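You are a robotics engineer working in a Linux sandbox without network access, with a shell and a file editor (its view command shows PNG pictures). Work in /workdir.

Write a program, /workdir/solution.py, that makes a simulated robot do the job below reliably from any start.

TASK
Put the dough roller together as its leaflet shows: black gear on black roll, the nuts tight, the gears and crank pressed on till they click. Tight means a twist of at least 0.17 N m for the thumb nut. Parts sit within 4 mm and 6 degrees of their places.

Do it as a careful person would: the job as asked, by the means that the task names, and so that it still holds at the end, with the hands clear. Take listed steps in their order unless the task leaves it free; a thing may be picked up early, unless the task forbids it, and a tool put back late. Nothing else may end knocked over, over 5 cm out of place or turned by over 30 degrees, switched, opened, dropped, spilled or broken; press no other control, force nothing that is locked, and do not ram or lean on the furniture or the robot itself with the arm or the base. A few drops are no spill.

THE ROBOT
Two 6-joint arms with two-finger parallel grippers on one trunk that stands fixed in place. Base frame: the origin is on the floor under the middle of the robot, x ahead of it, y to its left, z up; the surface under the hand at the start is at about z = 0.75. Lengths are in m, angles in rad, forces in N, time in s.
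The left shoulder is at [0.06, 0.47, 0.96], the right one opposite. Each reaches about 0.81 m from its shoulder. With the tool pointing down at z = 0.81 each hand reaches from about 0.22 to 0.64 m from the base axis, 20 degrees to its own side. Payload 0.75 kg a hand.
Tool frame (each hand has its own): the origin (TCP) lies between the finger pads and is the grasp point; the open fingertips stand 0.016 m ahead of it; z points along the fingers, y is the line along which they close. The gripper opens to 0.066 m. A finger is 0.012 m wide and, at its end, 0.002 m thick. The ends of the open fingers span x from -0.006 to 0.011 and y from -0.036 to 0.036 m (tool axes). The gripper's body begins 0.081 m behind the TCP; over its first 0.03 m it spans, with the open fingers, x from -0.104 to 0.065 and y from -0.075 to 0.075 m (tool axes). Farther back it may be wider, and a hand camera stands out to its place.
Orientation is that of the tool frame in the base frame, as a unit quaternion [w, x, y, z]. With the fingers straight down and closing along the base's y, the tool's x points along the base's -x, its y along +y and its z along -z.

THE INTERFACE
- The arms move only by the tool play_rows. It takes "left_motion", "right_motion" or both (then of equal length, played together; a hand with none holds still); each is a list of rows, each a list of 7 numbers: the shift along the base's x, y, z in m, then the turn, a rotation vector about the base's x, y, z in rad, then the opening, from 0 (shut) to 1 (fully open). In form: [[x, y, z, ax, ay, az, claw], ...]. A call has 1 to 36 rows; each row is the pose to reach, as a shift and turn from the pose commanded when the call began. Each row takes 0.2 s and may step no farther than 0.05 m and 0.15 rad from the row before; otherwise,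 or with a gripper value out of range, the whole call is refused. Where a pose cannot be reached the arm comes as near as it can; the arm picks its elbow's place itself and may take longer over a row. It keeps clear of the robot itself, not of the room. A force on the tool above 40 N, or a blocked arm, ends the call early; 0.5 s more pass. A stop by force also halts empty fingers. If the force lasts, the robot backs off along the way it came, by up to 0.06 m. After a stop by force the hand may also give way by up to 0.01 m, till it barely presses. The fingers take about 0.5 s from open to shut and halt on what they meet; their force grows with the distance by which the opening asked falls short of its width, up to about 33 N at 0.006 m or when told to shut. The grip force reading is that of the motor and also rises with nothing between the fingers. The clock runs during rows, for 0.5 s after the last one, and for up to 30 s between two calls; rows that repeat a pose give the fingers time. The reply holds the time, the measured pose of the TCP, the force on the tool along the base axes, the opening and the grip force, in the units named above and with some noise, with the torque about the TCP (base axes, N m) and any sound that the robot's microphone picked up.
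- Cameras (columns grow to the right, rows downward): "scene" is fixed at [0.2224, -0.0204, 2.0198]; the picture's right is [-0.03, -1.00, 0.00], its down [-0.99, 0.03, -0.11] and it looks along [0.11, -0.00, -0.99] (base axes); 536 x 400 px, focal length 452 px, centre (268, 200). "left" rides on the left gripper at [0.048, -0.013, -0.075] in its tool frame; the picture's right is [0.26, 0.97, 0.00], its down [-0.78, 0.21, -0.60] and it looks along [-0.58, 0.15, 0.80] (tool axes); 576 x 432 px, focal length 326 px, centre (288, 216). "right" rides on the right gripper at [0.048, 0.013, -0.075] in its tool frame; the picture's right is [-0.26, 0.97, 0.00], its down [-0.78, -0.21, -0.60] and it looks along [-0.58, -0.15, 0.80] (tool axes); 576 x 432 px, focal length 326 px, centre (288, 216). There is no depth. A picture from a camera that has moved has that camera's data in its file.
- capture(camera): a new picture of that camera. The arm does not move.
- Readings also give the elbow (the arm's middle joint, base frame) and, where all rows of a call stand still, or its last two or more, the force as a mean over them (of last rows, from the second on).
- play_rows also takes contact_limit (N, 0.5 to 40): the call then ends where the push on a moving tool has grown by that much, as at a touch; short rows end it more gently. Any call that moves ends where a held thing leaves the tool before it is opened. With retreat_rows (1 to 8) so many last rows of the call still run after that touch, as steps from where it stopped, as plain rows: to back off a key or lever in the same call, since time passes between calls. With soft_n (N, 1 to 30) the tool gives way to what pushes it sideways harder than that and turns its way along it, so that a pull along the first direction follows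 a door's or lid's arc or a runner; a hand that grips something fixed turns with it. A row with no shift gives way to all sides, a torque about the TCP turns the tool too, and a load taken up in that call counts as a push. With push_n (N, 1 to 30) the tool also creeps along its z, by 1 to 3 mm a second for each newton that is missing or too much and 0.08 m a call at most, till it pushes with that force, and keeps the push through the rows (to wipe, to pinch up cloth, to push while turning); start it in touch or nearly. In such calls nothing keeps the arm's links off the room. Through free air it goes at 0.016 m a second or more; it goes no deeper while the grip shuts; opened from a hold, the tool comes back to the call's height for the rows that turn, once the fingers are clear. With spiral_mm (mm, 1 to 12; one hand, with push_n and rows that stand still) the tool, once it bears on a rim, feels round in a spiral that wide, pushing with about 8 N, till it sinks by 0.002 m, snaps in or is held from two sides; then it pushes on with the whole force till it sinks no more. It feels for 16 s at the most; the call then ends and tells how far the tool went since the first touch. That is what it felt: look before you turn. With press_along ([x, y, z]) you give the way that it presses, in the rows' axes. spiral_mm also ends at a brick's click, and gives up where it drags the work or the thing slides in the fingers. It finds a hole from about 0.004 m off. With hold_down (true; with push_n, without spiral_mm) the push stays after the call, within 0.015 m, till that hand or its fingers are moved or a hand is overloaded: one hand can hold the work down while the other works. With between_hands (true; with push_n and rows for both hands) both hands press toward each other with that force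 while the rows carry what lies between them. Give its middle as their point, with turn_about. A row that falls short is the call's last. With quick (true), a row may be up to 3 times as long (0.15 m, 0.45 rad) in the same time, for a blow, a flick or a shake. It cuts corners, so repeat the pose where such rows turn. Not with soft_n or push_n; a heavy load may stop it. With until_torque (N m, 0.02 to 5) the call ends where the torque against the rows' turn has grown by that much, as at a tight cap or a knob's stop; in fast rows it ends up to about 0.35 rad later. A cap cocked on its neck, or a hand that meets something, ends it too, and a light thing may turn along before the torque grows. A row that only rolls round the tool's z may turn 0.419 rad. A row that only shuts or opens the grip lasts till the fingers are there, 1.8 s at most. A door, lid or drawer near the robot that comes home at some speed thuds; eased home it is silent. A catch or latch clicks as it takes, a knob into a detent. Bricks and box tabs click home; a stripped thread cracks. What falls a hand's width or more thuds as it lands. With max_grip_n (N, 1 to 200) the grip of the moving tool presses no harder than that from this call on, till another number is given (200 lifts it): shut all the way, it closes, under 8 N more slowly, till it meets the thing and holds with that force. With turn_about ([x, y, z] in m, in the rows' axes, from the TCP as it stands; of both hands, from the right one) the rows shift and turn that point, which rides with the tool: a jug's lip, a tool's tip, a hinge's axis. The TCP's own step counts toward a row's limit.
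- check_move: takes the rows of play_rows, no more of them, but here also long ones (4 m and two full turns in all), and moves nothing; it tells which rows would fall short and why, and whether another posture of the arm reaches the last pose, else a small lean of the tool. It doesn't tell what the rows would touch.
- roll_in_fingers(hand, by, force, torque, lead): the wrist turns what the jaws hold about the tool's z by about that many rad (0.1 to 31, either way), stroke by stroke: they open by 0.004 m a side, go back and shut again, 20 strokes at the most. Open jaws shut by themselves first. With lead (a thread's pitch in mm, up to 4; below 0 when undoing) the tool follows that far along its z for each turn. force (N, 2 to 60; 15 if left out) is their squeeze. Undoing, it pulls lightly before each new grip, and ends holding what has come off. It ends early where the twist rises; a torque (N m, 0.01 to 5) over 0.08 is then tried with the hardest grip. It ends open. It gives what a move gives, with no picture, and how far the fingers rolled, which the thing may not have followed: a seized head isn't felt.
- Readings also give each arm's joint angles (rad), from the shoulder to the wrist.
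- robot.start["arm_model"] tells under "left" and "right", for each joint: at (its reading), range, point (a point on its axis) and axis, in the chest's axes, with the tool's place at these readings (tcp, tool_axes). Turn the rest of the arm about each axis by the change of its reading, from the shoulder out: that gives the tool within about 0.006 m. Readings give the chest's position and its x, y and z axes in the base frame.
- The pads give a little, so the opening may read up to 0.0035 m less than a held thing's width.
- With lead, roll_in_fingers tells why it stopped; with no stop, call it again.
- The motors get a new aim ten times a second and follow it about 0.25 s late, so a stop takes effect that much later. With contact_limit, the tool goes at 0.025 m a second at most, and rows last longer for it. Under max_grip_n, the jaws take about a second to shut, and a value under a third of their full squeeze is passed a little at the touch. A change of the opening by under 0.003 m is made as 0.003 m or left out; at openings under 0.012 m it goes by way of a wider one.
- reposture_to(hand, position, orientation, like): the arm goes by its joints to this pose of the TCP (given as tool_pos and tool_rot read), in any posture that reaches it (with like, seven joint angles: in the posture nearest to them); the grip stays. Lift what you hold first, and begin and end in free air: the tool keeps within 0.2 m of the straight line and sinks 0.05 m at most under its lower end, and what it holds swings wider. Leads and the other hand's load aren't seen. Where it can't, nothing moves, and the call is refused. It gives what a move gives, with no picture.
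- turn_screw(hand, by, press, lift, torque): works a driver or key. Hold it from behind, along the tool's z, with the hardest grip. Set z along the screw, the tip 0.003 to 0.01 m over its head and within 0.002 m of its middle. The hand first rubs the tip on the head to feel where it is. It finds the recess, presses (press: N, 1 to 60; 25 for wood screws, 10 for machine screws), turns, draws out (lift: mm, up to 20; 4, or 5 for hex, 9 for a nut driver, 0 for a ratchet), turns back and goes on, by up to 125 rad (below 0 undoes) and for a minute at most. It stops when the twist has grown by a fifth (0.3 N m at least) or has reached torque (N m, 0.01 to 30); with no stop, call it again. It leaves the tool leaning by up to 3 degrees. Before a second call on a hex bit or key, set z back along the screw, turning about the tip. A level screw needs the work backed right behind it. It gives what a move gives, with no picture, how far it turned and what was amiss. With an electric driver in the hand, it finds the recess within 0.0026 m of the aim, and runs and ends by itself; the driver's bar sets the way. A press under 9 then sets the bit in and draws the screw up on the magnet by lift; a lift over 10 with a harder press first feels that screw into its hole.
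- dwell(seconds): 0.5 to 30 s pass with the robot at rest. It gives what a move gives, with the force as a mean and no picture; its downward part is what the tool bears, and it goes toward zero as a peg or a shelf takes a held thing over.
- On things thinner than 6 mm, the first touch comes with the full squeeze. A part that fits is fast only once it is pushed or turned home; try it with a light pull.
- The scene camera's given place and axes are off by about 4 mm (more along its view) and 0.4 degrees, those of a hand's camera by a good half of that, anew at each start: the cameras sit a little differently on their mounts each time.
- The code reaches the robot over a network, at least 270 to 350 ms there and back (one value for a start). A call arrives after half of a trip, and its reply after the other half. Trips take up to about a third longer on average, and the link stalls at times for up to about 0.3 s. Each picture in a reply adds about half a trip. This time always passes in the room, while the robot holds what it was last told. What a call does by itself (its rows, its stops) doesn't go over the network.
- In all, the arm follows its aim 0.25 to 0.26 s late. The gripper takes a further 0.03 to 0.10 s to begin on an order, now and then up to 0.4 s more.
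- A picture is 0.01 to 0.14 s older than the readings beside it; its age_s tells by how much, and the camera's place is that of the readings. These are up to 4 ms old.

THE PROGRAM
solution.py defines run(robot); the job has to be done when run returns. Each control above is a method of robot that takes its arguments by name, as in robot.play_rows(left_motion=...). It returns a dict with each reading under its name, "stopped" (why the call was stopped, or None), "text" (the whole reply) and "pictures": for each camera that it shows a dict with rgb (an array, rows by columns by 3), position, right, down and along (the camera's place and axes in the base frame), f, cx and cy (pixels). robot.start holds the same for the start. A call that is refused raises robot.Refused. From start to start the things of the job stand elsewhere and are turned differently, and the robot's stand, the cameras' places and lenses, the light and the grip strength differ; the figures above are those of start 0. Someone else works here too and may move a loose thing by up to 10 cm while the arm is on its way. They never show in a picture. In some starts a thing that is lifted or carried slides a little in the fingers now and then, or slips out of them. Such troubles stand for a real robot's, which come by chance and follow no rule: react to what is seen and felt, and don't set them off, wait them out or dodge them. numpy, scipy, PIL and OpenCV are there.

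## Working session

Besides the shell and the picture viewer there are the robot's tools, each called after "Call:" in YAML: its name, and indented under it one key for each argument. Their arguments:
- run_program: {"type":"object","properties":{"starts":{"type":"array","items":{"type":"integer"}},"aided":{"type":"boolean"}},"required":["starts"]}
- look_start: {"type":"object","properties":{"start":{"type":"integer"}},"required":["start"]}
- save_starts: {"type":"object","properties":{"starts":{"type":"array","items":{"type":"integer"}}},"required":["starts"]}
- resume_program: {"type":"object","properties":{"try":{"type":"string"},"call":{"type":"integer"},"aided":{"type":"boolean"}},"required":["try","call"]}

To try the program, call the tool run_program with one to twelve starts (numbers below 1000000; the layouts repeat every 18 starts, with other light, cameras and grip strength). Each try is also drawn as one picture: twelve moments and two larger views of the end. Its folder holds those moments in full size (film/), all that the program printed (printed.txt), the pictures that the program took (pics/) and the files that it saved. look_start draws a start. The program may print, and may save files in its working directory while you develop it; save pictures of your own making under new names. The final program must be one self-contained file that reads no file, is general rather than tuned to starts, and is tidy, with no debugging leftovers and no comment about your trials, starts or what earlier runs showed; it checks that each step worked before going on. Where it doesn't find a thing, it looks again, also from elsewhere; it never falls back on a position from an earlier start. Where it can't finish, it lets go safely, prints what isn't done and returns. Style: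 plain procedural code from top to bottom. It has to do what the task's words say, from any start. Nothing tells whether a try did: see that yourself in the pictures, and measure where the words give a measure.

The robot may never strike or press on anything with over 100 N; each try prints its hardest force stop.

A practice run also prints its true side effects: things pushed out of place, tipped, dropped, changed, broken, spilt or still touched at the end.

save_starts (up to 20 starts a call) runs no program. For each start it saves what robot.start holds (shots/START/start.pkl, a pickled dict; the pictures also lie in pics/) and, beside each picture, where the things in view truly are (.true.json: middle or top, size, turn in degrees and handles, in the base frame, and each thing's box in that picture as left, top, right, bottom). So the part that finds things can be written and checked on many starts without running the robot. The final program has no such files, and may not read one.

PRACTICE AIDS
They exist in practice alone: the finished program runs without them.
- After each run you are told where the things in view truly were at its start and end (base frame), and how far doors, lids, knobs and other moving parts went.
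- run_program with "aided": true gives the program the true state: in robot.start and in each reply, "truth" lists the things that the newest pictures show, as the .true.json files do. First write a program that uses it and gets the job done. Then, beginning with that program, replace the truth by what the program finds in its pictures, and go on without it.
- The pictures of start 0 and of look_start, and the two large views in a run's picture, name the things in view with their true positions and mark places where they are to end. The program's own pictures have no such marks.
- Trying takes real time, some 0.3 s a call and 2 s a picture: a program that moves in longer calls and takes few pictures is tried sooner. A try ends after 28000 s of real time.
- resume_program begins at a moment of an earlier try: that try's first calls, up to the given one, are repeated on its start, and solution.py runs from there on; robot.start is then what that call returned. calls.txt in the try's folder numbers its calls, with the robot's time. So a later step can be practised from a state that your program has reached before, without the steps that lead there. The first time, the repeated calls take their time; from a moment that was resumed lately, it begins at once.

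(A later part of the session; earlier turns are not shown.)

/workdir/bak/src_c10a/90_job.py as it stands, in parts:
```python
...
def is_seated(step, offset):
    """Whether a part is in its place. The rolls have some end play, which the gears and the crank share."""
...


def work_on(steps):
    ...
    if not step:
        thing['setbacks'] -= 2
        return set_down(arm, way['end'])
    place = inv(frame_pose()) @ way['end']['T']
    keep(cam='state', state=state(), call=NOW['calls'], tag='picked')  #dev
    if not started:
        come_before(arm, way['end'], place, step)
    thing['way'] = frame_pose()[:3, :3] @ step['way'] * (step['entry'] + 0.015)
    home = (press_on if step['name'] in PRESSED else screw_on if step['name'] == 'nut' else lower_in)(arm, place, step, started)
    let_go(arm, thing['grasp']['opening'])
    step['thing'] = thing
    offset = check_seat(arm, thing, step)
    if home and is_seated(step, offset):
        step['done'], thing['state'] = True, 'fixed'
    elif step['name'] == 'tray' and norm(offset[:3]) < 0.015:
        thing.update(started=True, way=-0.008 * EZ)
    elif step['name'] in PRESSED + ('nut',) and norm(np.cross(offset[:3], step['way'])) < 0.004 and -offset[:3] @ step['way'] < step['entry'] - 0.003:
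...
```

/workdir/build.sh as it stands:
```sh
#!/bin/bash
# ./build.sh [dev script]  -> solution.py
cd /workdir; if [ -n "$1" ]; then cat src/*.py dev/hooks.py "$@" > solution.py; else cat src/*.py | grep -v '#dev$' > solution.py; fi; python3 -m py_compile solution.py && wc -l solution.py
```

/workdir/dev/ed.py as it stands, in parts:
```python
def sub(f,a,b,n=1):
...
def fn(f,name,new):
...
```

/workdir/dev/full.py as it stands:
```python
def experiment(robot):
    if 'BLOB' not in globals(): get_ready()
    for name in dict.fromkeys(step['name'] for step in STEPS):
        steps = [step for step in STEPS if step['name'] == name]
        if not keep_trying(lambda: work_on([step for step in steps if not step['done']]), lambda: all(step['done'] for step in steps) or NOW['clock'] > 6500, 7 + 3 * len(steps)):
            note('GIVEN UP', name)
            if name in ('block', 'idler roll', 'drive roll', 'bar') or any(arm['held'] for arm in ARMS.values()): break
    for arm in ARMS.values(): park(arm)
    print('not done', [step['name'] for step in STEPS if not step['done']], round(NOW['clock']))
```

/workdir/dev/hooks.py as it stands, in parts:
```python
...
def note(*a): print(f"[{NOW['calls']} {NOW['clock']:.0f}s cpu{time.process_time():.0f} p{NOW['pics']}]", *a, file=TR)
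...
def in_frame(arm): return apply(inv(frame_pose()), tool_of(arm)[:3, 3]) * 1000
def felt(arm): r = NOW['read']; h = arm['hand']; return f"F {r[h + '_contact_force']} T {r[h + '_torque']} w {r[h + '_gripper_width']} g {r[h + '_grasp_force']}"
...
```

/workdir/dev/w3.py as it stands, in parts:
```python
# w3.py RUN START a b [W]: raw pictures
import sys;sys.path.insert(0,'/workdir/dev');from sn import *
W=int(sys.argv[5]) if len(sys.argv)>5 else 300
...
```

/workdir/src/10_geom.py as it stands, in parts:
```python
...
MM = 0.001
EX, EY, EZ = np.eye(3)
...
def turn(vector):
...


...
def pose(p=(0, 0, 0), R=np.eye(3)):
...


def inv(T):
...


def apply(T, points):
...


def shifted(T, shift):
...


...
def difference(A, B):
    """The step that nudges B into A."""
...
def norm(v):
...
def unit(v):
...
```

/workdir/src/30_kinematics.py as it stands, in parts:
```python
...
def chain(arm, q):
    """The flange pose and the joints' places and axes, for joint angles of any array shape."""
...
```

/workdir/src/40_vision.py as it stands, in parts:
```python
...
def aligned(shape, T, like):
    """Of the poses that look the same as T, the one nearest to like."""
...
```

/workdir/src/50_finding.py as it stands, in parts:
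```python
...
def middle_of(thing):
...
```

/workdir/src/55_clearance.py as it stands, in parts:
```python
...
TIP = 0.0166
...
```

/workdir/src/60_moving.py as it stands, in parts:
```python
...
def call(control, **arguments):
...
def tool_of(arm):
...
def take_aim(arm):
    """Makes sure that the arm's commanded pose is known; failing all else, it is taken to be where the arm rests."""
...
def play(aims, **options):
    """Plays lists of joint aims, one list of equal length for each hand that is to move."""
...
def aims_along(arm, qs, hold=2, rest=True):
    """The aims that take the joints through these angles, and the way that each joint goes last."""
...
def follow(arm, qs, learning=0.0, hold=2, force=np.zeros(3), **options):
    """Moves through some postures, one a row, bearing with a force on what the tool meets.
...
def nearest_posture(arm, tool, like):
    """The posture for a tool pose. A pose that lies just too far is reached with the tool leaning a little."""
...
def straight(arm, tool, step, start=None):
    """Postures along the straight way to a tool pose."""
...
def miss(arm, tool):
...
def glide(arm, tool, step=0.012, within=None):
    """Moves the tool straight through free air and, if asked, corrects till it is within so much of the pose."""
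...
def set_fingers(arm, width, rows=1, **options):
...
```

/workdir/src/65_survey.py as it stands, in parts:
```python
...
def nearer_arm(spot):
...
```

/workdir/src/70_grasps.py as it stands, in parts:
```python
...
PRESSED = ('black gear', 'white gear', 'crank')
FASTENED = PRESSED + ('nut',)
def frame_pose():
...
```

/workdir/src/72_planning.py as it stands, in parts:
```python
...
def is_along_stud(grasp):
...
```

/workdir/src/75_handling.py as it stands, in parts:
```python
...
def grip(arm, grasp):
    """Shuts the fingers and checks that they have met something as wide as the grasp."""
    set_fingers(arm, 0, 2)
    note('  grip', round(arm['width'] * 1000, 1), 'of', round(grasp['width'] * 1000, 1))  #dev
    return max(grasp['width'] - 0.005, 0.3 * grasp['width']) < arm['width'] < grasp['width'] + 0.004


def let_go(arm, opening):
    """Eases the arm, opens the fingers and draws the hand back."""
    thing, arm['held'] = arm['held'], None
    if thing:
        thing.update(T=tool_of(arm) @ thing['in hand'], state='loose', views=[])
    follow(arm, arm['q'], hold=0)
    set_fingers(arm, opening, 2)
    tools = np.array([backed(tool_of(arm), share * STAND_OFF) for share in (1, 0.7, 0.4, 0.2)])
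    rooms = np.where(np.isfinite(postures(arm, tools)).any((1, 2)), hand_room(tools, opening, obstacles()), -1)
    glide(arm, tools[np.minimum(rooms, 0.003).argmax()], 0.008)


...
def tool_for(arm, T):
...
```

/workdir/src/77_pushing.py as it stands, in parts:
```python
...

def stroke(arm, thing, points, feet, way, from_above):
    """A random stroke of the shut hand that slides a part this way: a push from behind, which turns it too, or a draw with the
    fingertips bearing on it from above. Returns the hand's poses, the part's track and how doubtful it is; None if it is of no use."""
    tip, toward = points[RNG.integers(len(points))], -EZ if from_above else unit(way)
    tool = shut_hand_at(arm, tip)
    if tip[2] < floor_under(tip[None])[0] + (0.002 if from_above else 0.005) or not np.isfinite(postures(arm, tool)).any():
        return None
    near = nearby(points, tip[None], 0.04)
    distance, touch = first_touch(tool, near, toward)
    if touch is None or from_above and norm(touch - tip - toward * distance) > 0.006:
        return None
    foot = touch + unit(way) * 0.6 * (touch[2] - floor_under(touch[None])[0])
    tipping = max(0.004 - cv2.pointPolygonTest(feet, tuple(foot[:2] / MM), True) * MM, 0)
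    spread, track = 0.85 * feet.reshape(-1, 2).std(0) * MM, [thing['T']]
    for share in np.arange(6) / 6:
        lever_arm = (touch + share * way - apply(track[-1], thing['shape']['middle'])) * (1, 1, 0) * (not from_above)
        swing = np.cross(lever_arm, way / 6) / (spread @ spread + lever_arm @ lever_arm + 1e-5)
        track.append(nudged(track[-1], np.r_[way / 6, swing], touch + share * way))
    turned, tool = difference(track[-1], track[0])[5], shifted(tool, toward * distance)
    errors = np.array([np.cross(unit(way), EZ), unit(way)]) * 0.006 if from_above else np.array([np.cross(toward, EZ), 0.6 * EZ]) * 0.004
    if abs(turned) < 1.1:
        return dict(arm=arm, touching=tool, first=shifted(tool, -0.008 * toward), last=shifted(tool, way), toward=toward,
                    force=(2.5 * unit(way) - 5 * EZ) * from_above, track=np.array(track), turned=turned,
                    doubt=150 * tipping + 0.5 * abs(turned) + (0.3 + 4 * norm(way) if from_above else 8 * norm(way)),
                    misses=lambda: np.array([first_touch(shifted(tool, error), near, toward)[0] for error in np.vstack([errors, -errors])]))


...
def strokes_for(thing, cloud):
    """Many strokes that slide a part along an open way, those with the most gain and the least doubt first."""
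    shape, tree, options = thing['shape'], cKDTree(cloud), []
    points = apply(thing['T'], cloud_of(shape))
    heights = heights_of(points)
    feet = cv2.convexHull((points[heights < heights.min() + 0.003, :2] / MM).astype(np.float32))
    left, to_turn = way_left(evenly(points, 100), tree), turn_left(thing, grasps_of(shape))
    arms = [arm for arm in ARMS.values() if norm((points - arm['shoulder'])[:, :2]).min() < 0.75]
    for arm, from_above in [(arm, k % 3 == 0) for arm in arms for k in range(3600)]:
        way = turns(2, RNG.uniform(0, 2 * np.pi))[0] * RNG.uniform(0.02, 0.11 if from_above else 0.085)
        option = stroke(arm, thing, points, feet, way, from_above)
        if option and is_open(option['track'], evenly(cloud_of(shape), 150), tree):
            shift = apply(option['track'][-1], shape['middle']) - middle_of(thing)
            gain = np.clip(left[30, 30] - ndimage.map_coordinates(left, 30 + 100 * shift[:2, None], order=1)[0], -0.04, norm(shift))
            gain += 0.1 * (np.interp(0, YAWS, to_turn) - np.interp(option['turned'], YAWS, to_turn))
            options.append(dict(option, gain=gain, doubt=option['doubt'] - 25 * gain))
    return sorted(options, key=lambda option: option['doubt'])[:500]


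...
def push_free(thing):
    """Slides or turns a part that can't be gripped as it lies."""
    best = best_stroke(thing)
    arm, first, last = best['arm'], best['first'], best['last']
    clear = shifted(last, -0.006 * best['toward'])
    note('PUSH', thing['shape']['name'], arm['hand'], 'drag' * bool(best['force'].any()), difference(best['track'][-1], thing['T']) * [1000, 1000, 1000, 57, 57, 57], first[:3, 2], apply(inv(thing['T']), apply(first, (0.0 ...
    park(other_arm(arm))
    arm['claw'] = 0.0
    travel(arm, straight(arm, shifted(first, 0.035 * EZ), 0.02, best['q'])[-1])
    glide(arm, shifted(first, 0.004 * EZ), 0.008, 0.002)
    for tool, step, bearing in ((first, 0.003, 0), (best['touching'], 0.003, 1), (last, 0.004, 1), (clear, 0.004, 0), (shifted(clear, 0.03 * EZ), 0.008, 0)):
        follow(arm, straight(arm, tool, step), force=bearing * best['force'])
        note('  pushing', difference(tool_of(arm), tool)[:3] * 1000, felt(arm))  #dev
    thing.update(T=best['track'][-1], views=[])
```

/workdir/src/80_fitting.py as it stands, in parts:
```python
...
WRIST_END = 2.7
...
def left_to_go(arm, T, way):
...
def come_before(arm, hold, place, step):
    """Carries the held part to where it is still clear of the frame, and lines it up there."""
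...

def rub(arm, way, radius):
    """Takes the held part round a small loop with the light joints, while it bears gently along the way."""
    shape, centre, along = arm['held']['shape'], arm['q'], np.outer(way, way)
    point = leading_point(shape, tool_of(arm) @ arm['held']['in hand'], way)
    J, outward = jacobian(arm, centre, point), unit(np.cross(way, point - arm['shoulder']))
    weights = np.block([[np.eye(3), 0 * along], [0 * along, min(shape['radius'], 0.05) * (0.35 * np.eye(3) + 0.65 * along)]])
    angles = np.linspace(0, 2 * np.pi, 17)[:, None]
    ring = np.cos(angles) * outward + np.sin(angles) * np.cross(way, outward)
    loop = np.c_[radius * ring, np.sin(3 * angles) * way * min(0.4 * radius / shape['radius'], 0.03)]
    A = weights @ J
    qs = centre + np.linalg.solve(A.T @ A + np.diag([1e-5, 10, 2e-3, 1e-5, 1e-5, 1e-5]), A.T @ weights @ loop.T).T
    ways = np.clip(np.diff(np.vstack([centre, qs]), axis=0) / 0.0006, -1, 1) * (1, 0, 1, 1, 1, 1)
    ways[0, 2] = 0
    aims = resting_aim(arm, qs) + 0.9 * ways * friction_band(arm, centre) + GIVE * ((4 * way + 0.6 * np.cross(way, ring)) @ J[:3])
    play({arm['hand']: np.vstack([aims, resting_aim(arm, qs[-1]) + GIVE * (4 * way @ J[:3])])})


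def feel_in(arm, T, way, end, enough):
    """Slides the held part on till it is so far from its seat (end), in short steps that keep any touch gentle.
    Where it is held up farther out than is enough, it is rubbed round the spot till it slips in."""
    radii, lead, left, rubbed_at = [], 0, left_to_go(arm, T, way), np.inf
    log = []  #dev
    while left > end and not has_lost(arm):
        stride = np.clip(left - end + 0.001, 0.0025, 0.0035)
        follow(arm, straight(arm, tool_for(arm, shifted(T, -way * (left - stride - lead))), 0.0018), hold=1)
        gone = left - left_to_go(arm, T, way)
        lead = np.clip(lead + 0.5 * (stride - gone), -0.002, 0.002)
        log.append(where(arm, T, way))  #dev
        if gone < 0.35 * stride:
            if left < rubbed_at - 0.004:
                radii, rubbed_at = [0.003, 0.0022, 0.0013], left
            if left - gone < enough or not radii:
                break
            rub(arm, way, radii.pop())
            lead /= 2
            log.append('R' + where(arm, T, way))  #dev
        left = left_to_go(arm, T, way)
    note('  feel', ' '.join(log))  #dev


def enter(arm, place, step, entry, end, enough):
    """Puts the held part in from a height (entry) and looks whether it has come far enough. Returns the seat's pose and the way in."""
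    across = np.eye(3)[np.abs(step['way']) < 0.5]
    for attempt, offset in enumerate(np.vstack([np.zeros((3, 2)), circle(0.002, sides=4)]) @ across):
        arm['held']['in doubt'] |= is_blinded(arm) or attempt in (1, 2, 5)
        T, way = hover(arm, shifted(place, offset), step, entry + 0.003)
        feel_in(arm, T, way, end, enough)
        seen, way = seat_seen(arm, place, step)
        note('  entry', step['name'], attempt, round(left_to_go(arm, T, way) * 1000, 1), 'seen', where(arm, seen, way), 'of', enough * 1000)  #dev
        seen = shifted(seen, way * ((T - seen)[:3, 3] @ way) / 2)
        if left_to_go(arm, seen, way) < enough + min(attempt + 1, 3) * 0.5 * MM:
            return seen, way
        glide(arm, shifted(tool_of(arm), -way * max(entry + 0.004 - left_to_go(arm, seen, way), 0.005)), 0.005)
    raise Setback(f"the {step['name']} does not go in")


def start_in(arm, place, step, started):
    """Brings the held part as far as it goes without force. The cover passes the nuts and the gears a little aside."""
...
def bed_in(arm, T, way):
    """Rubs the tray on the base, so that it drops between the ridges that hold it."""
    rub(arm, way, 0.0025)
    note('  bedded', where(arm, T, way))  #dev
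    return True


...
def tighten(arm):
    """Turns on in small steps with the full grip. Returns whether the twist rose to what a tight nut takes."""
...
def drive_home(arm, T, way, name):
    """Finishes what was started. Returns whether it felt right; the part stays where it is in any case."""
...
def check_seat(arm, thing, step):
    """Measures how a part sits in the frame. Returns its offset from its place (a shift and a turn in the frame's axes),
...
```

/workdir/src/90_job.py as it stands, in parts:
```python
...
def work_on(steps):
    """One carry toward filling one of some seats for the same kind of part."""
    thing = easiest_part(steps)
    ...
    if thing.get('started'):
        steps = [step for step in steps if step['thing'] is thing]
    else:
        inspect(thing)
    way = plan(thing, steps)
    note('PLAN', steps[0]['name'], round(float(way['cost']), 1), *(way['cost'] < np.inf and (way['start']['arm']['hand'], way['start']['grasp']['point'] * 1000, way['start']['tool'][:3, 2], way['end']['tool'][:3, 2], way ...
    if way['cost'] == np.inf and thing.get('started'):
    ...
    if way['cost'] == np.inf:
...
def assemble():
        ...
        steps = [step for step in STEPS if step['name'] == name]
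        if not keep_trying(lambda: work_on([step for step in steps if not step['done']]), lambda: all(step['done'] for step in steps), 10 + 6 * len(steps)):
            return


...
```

```bash
cd /workdir && cat > /tmp/e6.py <<'EOF'
import sys
sys.path.insert(0,'/workdir/dev')
from ed import *
# drags
sub('77','''def stroke(arm''','''def would_skid(thing, touch, way):
    """Whether fingertips that bear on this spot of a part would slide off it rather than draw it along."""
    shape = thing['shape']
    normal = thing['T'][:3, :3] @ shape['normal'][norm(shape['skin'] - apply(inv(thing['T']), touch)).argmin()]
    return normal @ unit(EZ - 0.4 * unit(way)) < 0.835


def stroke(arm''')
sub('77',"if touch is None or from_above and norm(touch - tip - toward * distance) > 0.006:","if touch is None or from_above and (norm(touch - tip - toward * distance) > 0.006 or would_skid(thing, touch, way)):")
sub('77',"""                    force=(2.5 * unit(way) - 5 * EZ) * from_above, track=np.array(track), turned=turned,
                    doubt=150 * tipping + 0.5 * abs(turned) + (0.3 + 4 * norm(way) if from_above else 8 * norm(way)),
""","""                    force=(1.5 * unit(way) - 5 * EZ) * from_above, track=np.array(track), turned=turned,
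                    doubt=150 * tipping + 0.5 * abs(turned) + 8 * norm(way) + from_above * (thing.get('skids', 0) / 2 + 0.3 - 4 * norm(way)),
""")
sub('77',"for arm, from_above in [(arm, k % 3 == 0) for arm in arms for k in range(3600)]:","for arm, from_above in [(arm, k % 2 == 0) for arm in arms for k in range(4400)]:")
sub('77',"""    for tool, step, bearing in ((first, 0.003, 0), (best['touching'], 0.003, 1), (last, 0.004, 1), (clear, 0.004, 0), (shifted(clear, 0.03 * EZ), 0.008, 0)):
        follow(arm, straight(arm, tool, step), force=bearing * best['force'])
        note('  pushing', difference(tool_of(arm), tool)[:3] * 1000, felt(arm))  #dev
    thing.update(T=best['track'][-1], views=[])
""","""    for tool, bearing in ((first, 0), (best['touching'], EZ), (last, 1)):
        follow(arm, straight(arm, tool, 0.0035), force=bearing * best['force'])
        note('  pushing', difference(tool_of(arm), tool)[:3] * 1000, felt(arm))  #dev
    thing.update(T=best['track'][-1], views=[], skids=thing.get('skids', 0) + int(tool_of(arm)[2, 3] < last[2, 3] - 0.007))
    for tool, step in ((clear, 0.004), (shifted(clear, 0.03 * EZ), 0.008)):
        follow(arm, straight(arm, tool, step))
""")
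# grip width
sub('75',"return max(grasp['width'] - 0.005, 0.3 * grasp['width']) < arm['width'] < grasp['width'] + 0.004","return np.clip(grasp['width'] - 0.005, 0.3 * grasp['width'], 0.78 * grasp['width']) < arm['width'] < grasp['width'] + 0.004")
sub('75',"    follow(arm, arm['q'], hold=0)\n","    play({arm['hand']: aims_along(arm, arm['q'], 0)[0]})\n")
# rubbing
sub('80','''def rub(arm, way, radius):
    """Takes the held part round a small loop with the light joints, while it bears gently along the way."""
    shape, centre, along = arm['held']['shape'], arm['q'], np.outer(way, way)
''','''def rub(arm, T, way, radius):
    """Takes the held part round its way in, in a small loop made with the light joints, while it bears gently along the way."""
    shape, along = arm['held']['shape'], np.outer(way, way)
    centre = nearest_posture(arm, tool_for(arm, shifted(T, -way * left_to_go(arm, T, way))), arm['q'])
''')
sub('80',"rub(arm, way, radii.pop())","rub(arm, T, way, radii.pop())")
sub('80',"rub(arm, way, 0.0025)","rub(arm, T, way, 0.0025)")
sub('80',"""        if left_to_go(arm, seen, way) < enough + min(attempt + 1, 3) * 0.5 * MM:
""","""        aside = norm(np.cross((seen - tool_of(arm) @ arm['held']['in hand'])[:3, 3], way))
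        if left_to_go(arm, seen, way) < enough + min(attempt + 1, 3) * 0.5 * MM and aside < 0.005:
""")
# nuts
fn('60','spin','''
def spin(arm, angle, step=0.41, **options):
    """Rolls the tool about its own z with the last joint alone."""
    take_aim(arm)
    axis = chain(arm, arm['aim'])[0][:3, 2]
    rows = [[0, 0, 0] + (axis * a).tolist() + [arm['claw']] for a in np.linspace(0, angle, int(abs(angle) / step) + 2)[1:]]
    reply = call('play_rows', **{arm['hand'] + '_motion': rows}, **options)
    arm['aim'] = None if reply['stopped'] or 'short' in reply['text'] else arm['aim'] + np.eye(6)[5] * angle * arm['side']
    return reply
''')
fn('80','screw_on','''
def over_stud(arm, T, way):
    """The tool's pose for turning a nut, rolled as it now is. The fingertips stay above the bar's rib."""
    R = tool_of(arm)[:3, :3]
    return pose(T[:3, 3] - way * (0.0095 + TIP), turn(np.cross(R[:, 2], way)) @ R)


def open_round_nut(arm, T, way):
    set_fingers(arm, 0.0315, max_grip_n=200)
    if miss(arm, over_stud(arm, T, way)) > 0.0018:
        glide(arm, over_stud(arm, T, way), 0.004, 0.0015)


def screw_on(arm, T, way):
    """Runs a nut down its stud with strokes of the wrist, the last ones slowly, and tightens it."""
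    if not is_along_stud(arm['held']['grasp']):
        return False
    turned = 0
    for _ in range(14):
        set_fingers(arm, 0, max_grip_n=15)
        if arm['width'] < 0.019:
            break
        before = arm['q'][5] * arm['side']
        stopped = spin(arm, max(WRIST_END - 0.6 - before, 0.01), 0.17 if turned > 29.5 else 0.41, until_torque=0.12)['stopped']
        turned += arm['q'][5] * arm['side'] - before
        note('  stroke', round(turned, 1), bool(stopped), in_frame(arm), felt(arm))  #dev
        if stopped and norm(np.cross((T - tool_of(arm))[:3, 3], way)) > 0.003:
            open_round_nut(arm, T, way)
        if (stopped or turned > 36 or arm['held'].get('started')) and tighten(arm):
            return True
        open_round_nut(arm, T, way)
        spin(arm, -WRIST_END - arm['q'][5] * arm['side'])
    return False
''')
fn('90','mount','''
def review(arm, step, home):
    """Looks how a part sits that was let go at its seat; home tells whether it was felt to get there.
    The step may be done, the part may be left on its way in, which marks it as started, or it lies loose."""
    thing, name = step['thing'], step['name']
    offset = None if name in PRESSED and home else check_seat(arm, thing, step)
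    if offset is None and name in FASTENED and home:
        offset, thing['T'] = np.zeros(6), frame_pose() @ step['T']
    if offset is None:
        thing['started'] = False
    elif (home or name in PRESSED and thing.get('pressed', 0) > 1) and is_seated(step, offset):
        step['done'], thing['state'], thing['started'] = True, 'fixed', False
    elif name in FASTENED:
        thing['started'] = norm(np.cross(offset[:3], step['way'])) < 0.004 and -offset[:3] @ step['way'] < step['entry'] - 0.003
    else:
        thing['started'] = name in ('tray', 'cover') and norm(offset[:3]) < 0.015


def mount(arm, hold, step):
    """Puts the held part into its seat, lets go and checks it."""
    thing, name, started = arm['held'], step['name'], arm['held'].get('started')
    if started:
        place = aligned(thing['shape'], step['T'], inv(frame_pose()) @ thing['T'])
    else:
        place = inv(frame_pose()) @ hold['T']
        come_before(arm, hold, place, step)
    thing['way'] = frame_pose()[:3, :3] @ step['way'] * (step['entry'] + 0.015)
    home = drive_home(arm, *start_in(arm, place, step, started), name)
    step['thing'], thing['started'], thing['pressed'] = thing, name in FASTENED, 2 if started else 1
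    let_go(arm, thing['grasp']['opening'])
    if name == 'crank':
        call('dwell', seconds=25)
    review(arm, step, home)
''')
sub('90',"thing.get('pressed', 0) > 1","thing['mounted twice']")
sub('90',"thing['pressed'] = thing, name in FASTENED, 2 if started else 1","thing['mounted twice'] = thing, name in FASTENED, started")
sub('90',"""        steps = [step for step in steps if step['thing'] is thing]
    else:
""","""        steps = [step for step in steps if step['thing'] is thing]
        if thing.pop('setbacks', 0):
            return review(nearer_arm(middle_of(thing)), steps[0], False)
    else:
""")
sub('90',"10 + 6 * len(steps)","18 + 6 * len(steps)")
sub('dev/full.py',"7 + 3 * len(steps)","14 + 3 * len(steps)")
EOF
python3 /tmp/e6.py && sed -n '/^def work_on/,/^def withdraw/p' src/90_job.py && grep -n "^def where" -A4 dev/hooks.py; grep -n "^def state" -A4 dev/hooks.py | cut -c1-400
```

```text
def work_on(steps):
    """One carry toward filling one of some seats for the same kind of part."""
    thing = easiest_part(steps)
    for other in lying_on(apply(frame_pose() @ steps[0]['T'], cloud_of(thing['shape'])), 0.003, thing, *things_named(steps[0]['name']))[:1]:
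        return put_aside(other, apply(frame_pose(), FOOTPRINT))
    if thing.get('started'):
        steps = [step for step in steps if step['thing'] is thing]
        if thing.pop('setbacks', 0):
            return review(nearer_arm(middle_of(thing)), steps[0], False)
    else:
        inspect(thing)
    way = plan(thing, steps)
    note('PLAN', steps[0]['name'], round(float(way['cost']), 1), *(way['cost'] < np.inf and (way['start']['arm']['hand'], way['start']['grasp']['point'] * 1000, way['start']['tool'][:3, 2], way['end']['tool'][:3, 2], way['step'] and way['step']['T'][:2, 3] * 1000) or ()))  #dev
    if way['cost'] == np.inf and thing.get('started'):
        raise Setback(f"no way to take hold of the {steps[0]['name']} again")
    if way['cost'] == np.inf:
        return make_room(thing, steps)
    thing['setbacks'] = thing.get('setbacks', 0) + 1
    if thing['setbacks'] % 3 == 0 and 'way' not in thing and thing['shape']['round_about'] is None:
        return push_free(thing)
    arm, step = way['start']['arm'], way['step']
    pick(thing, way['start'])
    thing['setbacks'] = 0
    for other in steps:
        other['thing'] = thing if thing.get('started') else None
    if not step:
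        way['start']['grasp']['cost'] += 0.2
        return set_down(arm, way['end'])
    keep(cam='state', state=state(), call=NOW['calls'], tag='picked')  #dev
    mount(arm, way['end'], step)
    note('STEP', step['name'], 'done' if step['done'] else 'NOT DONE')  #dev
    keep(cam='state', state=state(), call=NOW['calls'], tag=step['name'])  #dev


def withdraw(arm):
79:def where(arm, T, way):
80-    P = tool_of(arm) @ arm['held']['in hand']; d = difference(inv(frame_pose()) @ P, inv(frame_pose()) @ T) * 1000
81-    return '(%.1f %.1f %.1f)' % tuple(d[:3])
9:def state():
10-    return dict(arms={h: {k: v for k, v in a.items() if k not in ('held', 'sample view')} for h, a in ARMS.items()}, scene=SCENE_CALIBRATION.copy(), table=dict(TABLE), casts=dict(CASTS),
11-                things=[dict({k: v for k, v in t.items() if k not in ('shape', 'views', 'taken from')}, name=t['shape']['name']) for t in THINGS], held={h: [t is a['held'] for t in THINGS] for h, a in ARMS.items()},
12-                steps=[next((k for k, t in enumerate(THINGS) if t is step['thing']), None) for step in STEPS], done=[step['done'] for step in STEPS])
13-class Spy:
```

```bash
cd /workdir && python3 dev/lint.py; ./build.sh dev/full.py && wc -l solution.py src/*.py && timeout 500 python3 dev/smoke.py 2>&1 | tail -20
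```

```text
unused local axis in prism
unused local axis in mirrored
unused local v in make_shape
unused local M in postures
unused local s in postures
unused local tool in finger_poses
unused local width in finger_poses
unused local P in arm_balls
unused local shares in arm_balls
unused local shape in fit
unused local others in fit
unused local thing in sightings_of
unused local least in sightings_of
unused local names in things_named
unused local thing in all_but
unused local axis in resting_turns
unused local yaws in resting_turns
unused local around in best_views
unused local others in judge
unused local width in hand_points
unused local shares in hand_points
unused local origin in play
unused local axis in spin
unused local others in close_views
unused local cloud in cheapest_way
unused local placed in reach_to
unused local points in is_open
unused local thing in turn_left
unused local A in between_poses
unused local B in between_poses
unused local stops in drag
unused local before in forget_frame
unused local name in truths
unused local way in where
unused ['FORCE_SECOND', 'SNAPS', 'TRUTH', 'across_x', 'pic', 'run', 'sys', 'truths']
2997 solution.py
  2997 solution.py
   175 src/10_geom.py
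    96 src/20_parts.py
   117 src/30_kinematics.py
   335 src/40_vision.py
    79 src/45_calibration.py
   265 src/50_finding.py
   134 src/55_clearance.py
   221 src/60_moving.py
   185 src/65_survey.py
    86 src/70_grasps.py
   174 src/72_planning.py
   201 src/75_handling.py
   159 src/77_pushing.py
   345 src/80_fitting.py
   144 src/85_frame.py
   191 src/90_job.py
  5904 total
  held 0.07 0.07 [99] 11 [ 0.94 -0.29  0.29  0.03  0.04 -0.05] [ 1.43  0.19  0.7  -0.13 -0.15 -1.67] 21.9
  down 0.003 [-0.04 -0.02  0.03]
  down 0.006 [-0.04 -0.02  0.03]
down [ 0.44 -0.23  0.75]
  strokes 500 0.2 0 0.2
PUSH cover right  [  6.82 -19.1    0.    -0.     0.    -0.81] [ 0.09  0.01 -1.  ] [-26.24  66.02  13.97]
  pushing [-0.05 -0.05 -0.02] 
  pushing [-0.05 -0.05 -0.02] 
  pushing [-0.06 -0.04 -0.02] 
  held 0.04 0.06 [98] 11 [-0.35 -0.02 -0.42  0.   -0.07 -0.06] [-0.28  0.07  0.56  0.   -2.17 -0.52] 29.3
  down 0.003 [-0.07  0.03 -0.01]
  down 0.006 [-0.07  0.03 -0.01]
[0.37 0.34 0.77]
  held 0.04 0.08 [154] 11 [ 0.08 -0.05  0.23 -0.04 -0.04  0.01] [ 1.71 -0.67  3.4   7.1  -2.32 -0.17] 58.7
  down 0.003 [-0.06  0.02 -0.08]
  down 0.006 [-0.06  0.02 -0.08]
[[-0.5  -0.36 -0.79  0.65]
 [ 0.87 -0.21 -0.45  0.18]
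 [ 0.   -0.91  0.42  0.75]
 [ 0.    0.    0.    1.  ]]
```

```bash
cd /workdir && cat src/77_pushing.py src/90_job.py
```

```text
# ---------------------------------------------------------------- pushing a part to where it can be gripped

SHUT = dict(opening=0, width=0)
YAWS = np.radians(np.arange(-180, 180, 10))


def shut_hand_at(arm, tip):
    """A random pose of the shut hand with its tip at a spot, leaning outward as a far reach needs it."""
    out = tip - arm['shoulder']
    R = turns(2, np.arctan2(out[1], out[0]) + RNG.normal(0, 0.3)) @ turns(1, np.pi - RNG.uniform(0, 1.05)) @ turns(2, np.pi * RNG.integers(2))
    return pose(tip - R @ (0.003, 0, TIP), R)


def first_touch(tool, points, way):
    """How far along a way from this pose the shut hand is when it first touches some points, and the point that it touches."""
    local, distances = apply(inv(tool), points), np.arange(-0.04, 0.02, 0.001)
    shifts = distances[:, None, None] * (way @ tool[:3, :3])
    close = np.flatnonzero(hand_gap(local - shifts[4::8], 0).min(0) < 0.005)
    gaps = hand_gap(local[close] - shifts, 0)
    k = np.argmax(gaps.min(1, initial=1) < 0.0005)
    return (distances[k], points[close[gaps[k].argmin()]]) if k else (np.nan, None)


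def would_skid(thing, touch, way):
    """Whether fingertips that bear on this spot of a part would slide off it rather than draw it along."""
    shape = thing['shape']
    normal = thing['T'][:3, :3] @ shape['normal'][norm(shape['skin'] - apply(inv(thing['T']), touch)).argmin()]
    return normal @ unit(EZ - 0.4 * unit(way)) < 0.835


def stroke(arm, thing, points, feet, way, from_above):
    """A random stroke of the shut hand that slides a part this way: a push from behind, which turns it too, or a draw with the
    fingertips bearing on it from above. Returns the hand's poses, the part's track and how doubtful it is; None if it is of no use."""
    tip, toward = points[RNG.integers(len(points))], -EZ if from_above else unit(way)
    tool = shut_hand_at(arm, tip)
    if tip[2] < floor_under(tip[None])[0] + (0.002 if from_above else 0.005) or not np.isfinite(postures(arm, tool)).any():
        return None
    near = nearby(points, tip[None], 0.04)
    distance, touch = first_touch(tool, near, toward)
    if touch is None or from_above and (norm(touch - tip - toward * distance) > 0.006 or would_skid(thing, touch, way)):
        return None
    foot = touch + unit(way) * 0.6 * (touch[2] - floor_under(touch[None])[0])
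    tipping = max(0.004 - cv2.pointPolygonTest(feet, tuple(foot[:2] / MM), True) * MM, 0)
    spread, track = 0.85 * feet.reshape(-1, 2).std(0) * MM, [thing['T']]
    for share in np.arange(6) / 6:
        lever_arm = (touch + share * way - apply(track[-1], thing['shape']['middle'])) * (1, 1, 0) * (not from_above)
        swing = np.cross(lever_arm, way / 6) / (spread @ spread + lever_arm @ lever_arm + 1e-5)
        track.append(nudged(track[-1], np.r_[way / 6, swing], touch + share * way))
    turned, tool = difference(track[-1], track[0])[5], shifted(tool, toward * distance)
    errors = np.array([np.cross(unit(way), EZ), unit(way)]) * 0.006 if from_above else np.array([np.cross(toward, EZ), 0.6 * EZ]) * 0.004
    if abs(turned) < 1.1:
        return dict(arm=arm, touching=tool, first=shifted(tool, -0.008 * toward), last=shifted(tool, way), toward=toward,
                    force=(1.5 * unit(way) - 5 * EZ) * from_above, track=np.array(track), turned=turned,
                    doubt=150 * tipping + 0.5 * abs(turned) + 8 * norm(way) + from_above * (thing.get('skids', 0) / 2 + 0.3 - 4 * norm(way)),
                    misses=lambda: np.array([first_touch(shifted(tool, error), near, toward)[0] for error in np.vstack([errors, -errors])]))


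def hindrance(placed, start, tree):
    """For sets of a part's points, the gap to other things and whether the part would have had to climb a step or leave the table."""
    gaps = np.minimum(tree.query(placed, distance_upper_bound=0.05)[0], placed[..., 1] - TABLE['right']).min(-1)
    climbing = floor_under(placed + 0.002 * unit(placed - start + 1e-9)) > np.maximum(start[:, 2] - 0.001, floor_under(start) + 0.001)
    return gaps, (climbing | ~on_table(placed, 0.01)).any(-1)


def reach_to(placed):
    return np.min([norm((placed.mean(-2) - arm['shoulder'])[..., :2]) for arm in ARMS.values()], 0)


def is_open(track, points, tree):
    placed = np.array([apply(T, points) for T in track])
    gaps, stuck = hindrance(placed[1:], placed[0], tree)
    return gaps.min() > min(tree.query(placed[0])[0].min() - 0.0005, 0.006) and not stuck.any() and reach_to(placed[-1]) < max(reach_to(placed[0]), 0.715)


def way_left(points, tree):
    """For a part shifted by whole centimetres, how far it still has to slide, round what is in its way, to lie well within reach and in the open."""
    placed = points + np.dstack([*np.mgrid[-30:31, -30:31], np.zeros((61, 61))])[:, :, None] * 0.01
    gaps, stuck = hindrance(placed, points, tree)
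    tolls = 0.06 * (stuck | (gaps < 0.004)) + 0.02 * (reach_to(placed) > 0.71)
    left = np.where((reach_to(placed) < 0.54) & (gaps > 0.025) & ~stuck, 0, 9.0)
    for _ in range(70):
        left = np.minimum(left, ndimage.grey_erosion(left, structure=-0.01 * np.hypot(*np.mgrid[-1:2, -1:2])) + tolls)
    return left


def turn_left(thing, grasps):
    """For a part turned on the spot by each of YAWS, how far it still has to turn to lie well for some hand."""
    places = [nudged(thing['T'], np.r_[0, 0, 0, yaw * EZ], middle_of(thing)) for yaw in YAWS]
    costs = (site(places, -0.045 * EZ, grasps)['least'] + [grasp['cost'] for grasp in grasps]).min((1, 2))
    costs = np.minimum(ndimage.maximum_filter1d(costs, 3, mode='wrap'), costs + 3)
    good = YAWS[costs < min(costs.min() + 2, 99)]
    return np.abs((YAWS[:, None] - good + np.pi) % (2 * np.pi) - np.pi).min(1, initial=np.pi)


def is_sound(option, cloud):
    """Whether the arm can make a stroke, and the fingers meet the part squarely even if they are a little off."""
    option['q'], end = (stance(option['arm'], option[end], SHUT, -0.035 * EZ, cloud, 0.003)[1] for end in ('first', 'last'))
    if option['q'] is None or end is None or np.abs(option['q'] - end).max() > 1.2:
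        return False
    misses = option['misses']()
    return bool(np.all(np.abs(misses[::2]) < 0.0045) and np.all(misses < 0.008))


def strokes_for(thing, cloud):
    """Many strokes that slide a part along an open way, those with the most gain and the least doubt first."""
    shape, tree, options = thing['shape'], cKDTree(cloud), []
    points = apply(thing['T'], cloud_of(shape))
    heights = heights_of(points)
    feet = cv2.convexHull((points[heights < heights.min() + 0.003, :2] / MM).astype(np.float32))
    left, to_turn = way_left(evenly(points, 100), tree), turn_left(thing, grasps_of(shape))
    arms = [arm for arm in ARMS.values() if norm((points - arm['shoulder'])[:, :2]).min() < 0.75]
    for arm, from_above in [(arm, k % 2 == 0) for arm in arms for k in range(4400)]:
        way = turns(2, RNG.uniform(0, 2 * np.pi))[0] * RNG.uniform(0.02, 0.11 if from_above else 0.085)
        option = stroke(arm, thing, points, feet, way, from_above)
        if option and is_open(option['track'], evenly(cloud_of(shape), 150), tree):
            shift = apply(option['track'][-1], shape['middle']) - middle_of(thing)
            gain = np.clip(left[30, 30] - ndimage.map_coordinates(left, 30 + 100 * shift[:2, None], order=1)[0], -0.04, norm(shift))
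            gain += 0.1 * (np.interp(0, YAWS, to_turn) - np.interp(option['turned'], YAWS, to_turn))
            options.append(dict(option, gain=gain, doubt=option['doubt'] - 25 * gain))
    return sorted(options, key=lambda option: option['doubt'])[:500]


def best_stroke(thing):
    """The stroke after which a part is easy to pick up or, if it takes more than one, that with the most gain."""
    cloud, grasps = obstacles(thing), grasps_of(thing['shape'])
    options = strokes_for(thing, cloud)
    onward = next((option for option in options if is_sound(option, cloud)), None)
    if not onward:
        raise Setback(f"no way to take hold of the {thing['shape']['name']}")
    ends = site([option['track'][-1] for option in options], -0.045 * EZ, grasps, np.array([option['doubt'] for option in options]))
    goal = staging(thing['shape'], grasps, cloud)
    while True:
        cost, holds = cheapest_way(ends, None, goal, grasps, cloud)
        note('  strokes', len(options), round(float(cost), 1), round(onward['gain'] * 1000), round(onward['doubt'], 1))  #dev
        if not holds or cost > 8 and onward['gain'] > 0.025:
            return onward
        if is_sound(options[holds[0]['place']], cloud):
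            return options[holds[0]['place']]
        ends['least'][holds[0]['place']] = np.inf


def push_free(thing):
    """Slides or turns a part that can't be gripped as it lies."""
    best = best_stroke(thing)
    arm, first, last = best['arm'], best['first'], best['last']
    clear = shifted(last, -0.006 * best['toward'])
    note('PUSH', thing['shape']['name'], arm['hand'], 'drag' * bool(best['force'].any()), difference(best['track'][-1], thing['T']) * [1000, 1000, 1000, 57, 57, 57], first[:3, 2], apply(inv(thing['T']), apply(first, (0.003, 0, TIP))) * 1000)  #dev
    park(other_arm(arm))
    arm['claw'] = 0.0
    travel(arm, straight(arm, shifted(first, 0.035 * EZ), 0.02, best['q'])[-1])
    glide(arm, shifted(first, 0.004 * EZ), 0.008, 0.002)
    for tool, bearing in ((first, 0), (best['touching'], EZ), (last, 1)):
        follow(arm, straight(arm, tool, 0.0035), force=bearing * best['force'])
        note('  pushing', difference(tool_of(arm), tool)[:3] * 1000, felt(arm))  #dev
    thing.update(T=best['track'][-1], views=[], skids=thing.get('skids', 0) + int(tool_of(arm)[2, 3] < last[2, 3] - 0.007))
    for tool, step in ((clear, 0.004), (shifted(clear, 0.03 * EZ), 0.008)):
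        follow(arm, straight(arm, tool, step))


# ---------------------------------------------------------------- the job

def easiest_part(steps):
    """The part to fetch next for one of these seats; one that was left half in comes first."""
    name = steps[0]['name']
    for step in steps:
        if step['thing']:
            return step['thing']
    if not any(thing['state'] == 'loose' for thing in things_named(name)):
        take_stock(look_round(), 0.3)
    things = [thing for thing in things_named(name) if thing['state'] == 'loose']
    if not things:
        raise Setback(f'no {name} is to be seen')
    return things[0] if len(things) == 1 else min(things, key=lambda thing: min(plan(thing, steps)['cost'], 30) + thing.get('setbacks', 0))


def lying_on(points, margin, *ignored):
    """The loose parts that come within a margin of some points."""
    tree = cKDTree(points)
    return [thing for thing in loose_things() if not thing.get('started') and all(thing is not other for other in ignored)
            and tree.query(apply(thing['T'], cloud_of(thing['shape']))[:, :points.shape[1]])[0].min() < margin]


def is_overturned(thing):
    name, ups = thing['shape']['name'], twins_of(thing['shape'])[:, :3, :3] @ thing['T'][2, :3]
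    return name in TOPPLES and np.max(ups @ np.transpose(STANDS[name])) < 0.7


def make_room(thing, steps):
    """Moves aside a loose part that keeps the hand from this one or from its seat; failing that, rights this one or slides it on."""
    spots = np.array([middle_of(thing)] + [(frame_pose() @ step['T'])[:3, 3] for step in steps])
    others = sorted([other for other in loose_things() if other is not thing], key=lambda other: norm(spots - middle_of(other)).min())[:4]
    if plan(thing, steps, others)['cost'] == np.inf:
        return put_aside(thing, apply(frame_pose(), FOOTPRINT), TOPPLES[thing['shape']['name']]) if is_overturned(thing) else push_free(thing)
    for ignored in [[other] for other in others] + [others[:count] for count in range(2, len(others) + 1)]:
        if plan(thing, steps, ignored)['cost'] < np.inf:
            return put_aside(ignored[-1], (spots[:, None] + np.c_[circle(0.06), np.zeros(24)]).reshape(-1, 3))


def review(arm, step, home):
    """Looks how a part sits that was let go at its seat; home tells whether it was felt to get there.
    The step may be done, the part may be left on its way in, which marks it as started, or it lies loose."""
    thing, name = step['thing'], step['name']
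    offset = None if name in PRESSED and home else check_seat(arm, thing, step)
    if offset is None and name in FASTENED and home:
        offset, thing['T'] = np.zeros(6), frame_pose() @ step['T']
    if offset is None:
        thing['started'] = False
    elif (home or name in PRESSED and thing['mounted twice']) and is_seated(step, offset):
        step['done'], thing['state'], thing['started'] = True, 'fixed', False
    elif name in FASTENED:
        thing['started'] = norm(np.cross(offset[:3], step['way'])) < 0.004 and -offset[:3] @ step['way'] < step['entry'] - 0.003
    else:
        thing['started'] = name in ('tray', 'cover') and norm(offset[:3]) < 0.015


def mount(arm, hold, step):
    """Puts the held part into its seat, lets go and checks it."""
    thing, name, started = arm['held'], step['name'], arm['held'].get('started')
    if started:
        place = aligned(thing['shape'], step['T'], inv(frame_pose()) @ thing['T'])
    else:
        place = inv(frame_pose()) @ hold['T']
        come_before(arm, hold, place, step)
    thing['way'] = frame_pose()[:3, :3] @ step['way'] * (step['entry'] + 0.015)
    home = drive_home(arm, *start_in(arm, place, step, started), name)
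    step['thing'], thing['started'], thing['mounted twice'] = thing, name in FASTENED, started
    let_go(arm, thing['grasp']['opening'])
    if name == 'crank':
        call('dwell', seconds=25)
    review(arm, step, home)


def work_on(steps):
    """One carry toward filling one of some seats for the same kind of part."""
    thing = easiest_part(steps)
    for other in lying_on(apply(frame_pose() @ steps[0]['T'], cloud_of(thing['shape'])), 0.003, thing, *things_named(steps[0]['name']))[:1]:
        return put_aside(other, apply(frame_pose(), FOOTPRINT))
    if thing.get('started'):
        steps = [step for step in steps if step['thing'] is thing]
        if thing.pop('setbacks', 0):
            return review(nearer_arm(middle_of(thing)), steps[0], False)
    else:
        inspect(thing)
    way = plan(thing, steps)
    note('PLAN', steps[0]['name'], round(float(way['cost']), 1), *(way['cost'] < np.inf and (way['start']['arm']['hand'], way['start']['grasp']['point'] * 1000, way['start']['tool'][:3, 2], way['end']['tool'][:3, 2], way['step'] and way['step']['T'][:2, 3] * 1000) or ()))  #dev
    if way['cost'] == np.inf and thing.get('started'):
        raise Setback(f"no way to take hold of the {steps[0]['name']} again")
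    if way['cost'] == np.inf:
        return make_room(thing, steps)
    thing['setbacks'] = thing.get('setbacks', 0) + 1
    if thing['setbacks'] % 3 == 0 and 'way' not in thing and thing['shape']['round_about'] is None:
        return push_free(thing)
    arm, step = way['start']['arm'], way['step']
    pick(thing, way['start'])
    thing['setbacks'] = 0
    for other in steps:
        other['thing'] = thing if thing.get('started') else None
    if not step:
        way['start']['grasp']['cost'] += 0.2
        return set_down(arm, way['end'])
    keep(cam='state', state=state(), call=NOW['calls'], tag='picked')  #dev
    mount(arm, way['end'], step)
    note('STEP', step['name'], 'done' if step['done'] else 'NOT DONE')  #dev
    keep(cam='state', state=state(), call=NOW['calls'], tag=step['name'])  #dev


def withdraw(arm):
    """Takes a hand out of a tight spot: a held part back along its way in, an empty hand back along its fingers."""
    thing = arm['held']
    if thing and not thing.get('started'):
        way, qs = way_out(thing), [arm['q']]
        for distance in np.arange(0.005, norm(way) + 0.04, 0.005):
            options = postures(arm, shifted(tool_of(arm), -unit(way) * distance))[0]
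            qs += [q for q in options if np.abs(q - qs[-1]).max() < 0.3][:1]
        tight = np.flatnonzero(clearance(arm, qs, arm['width'], obstacles()) < 0.008)
        if len(tight) and len(qs) > 1:
            follow(arm, qs[1:tight[-1] + 3])
    elif thing or arm['claw'] == 0 or clearance(arm, arm['q'], arm['width'], obstacles())[0] < 0.004:
        let_go(arm, max(arm['width'] + 0.008, 0.02))


def recover():
    """After a setback: frees both hands and, if need be, finds the frame again."""
    for thing in things_named('tray', 'cover'):
        thing['started'] = False
    for arm in ARMS.values():
        for remedy in (check_grip, withdraw, lambda arm: arm['held'] and put_down(arm)):
            try:
                remedy(arm)
            except Setback as setback:
                note('RECOVERY SETBACK', setback)  #dev
                continue
    if things_named('frame')[0].get('lost'):
        find_frame_again()
        things_named('frame')[0]['lost'] = False


def keep_trying(task, finished, attempts):
    """Repeats a task till it is finished, putting things right after each setback."""
    troubled = False
    for _ in range(attempts):
        try:
            if troubled:
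                recover()
            if finished():
                break
            troubled = any(arm['held'] for arm in ARMS.values())
            if not troubled:
                task()
        except Setback as setback:
            note('SETBACK', setback)  #dev
            troubled = True
    return finished()


def assemble():
    for name in dict.fromkeys(step['name'] for step in STEPS):
        steps = [step for step in STEPS if step['name'] == name]
        if not keep_trying(lambda: work_on([step for step in steps if not step['done']]), lambda: all(step['done'] for step in steps), 18 + 6 * len(steps)):
            return


def get_ready():
    views = survey()
    if take_stock(views, 0.45):
        take_stock(views + look_round(), 0.3)
    keep(cam='state', state=state(), call=NOW['calls'], tag='surveyed')  #dev
    keep_trying(bring_frame_near, lambda: norm(working_place()[:3, 3] - frame_pose()[:3, 3]) < 0.009, 12)
    keep(cam='state', state=state(), call=NOW['calls'], tag='ready')  #dev


def clear_hands():
    recover()
    for arm in ARMS.values():
        park(arm)


def run(robot):
    LINK['robot'] = robot
    set_up_arms(robot.start)
    try:
        get_ready()
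        assemble()
        clear_hands()
    except Setback as setback:
        print(f'Stopped: {setback}.')
    missing = [step['name'] for step in STEPS if not step['done']]
    print('Not done: ' + ', '.join(missing) if missing else 'The dough roller is put together.')
```

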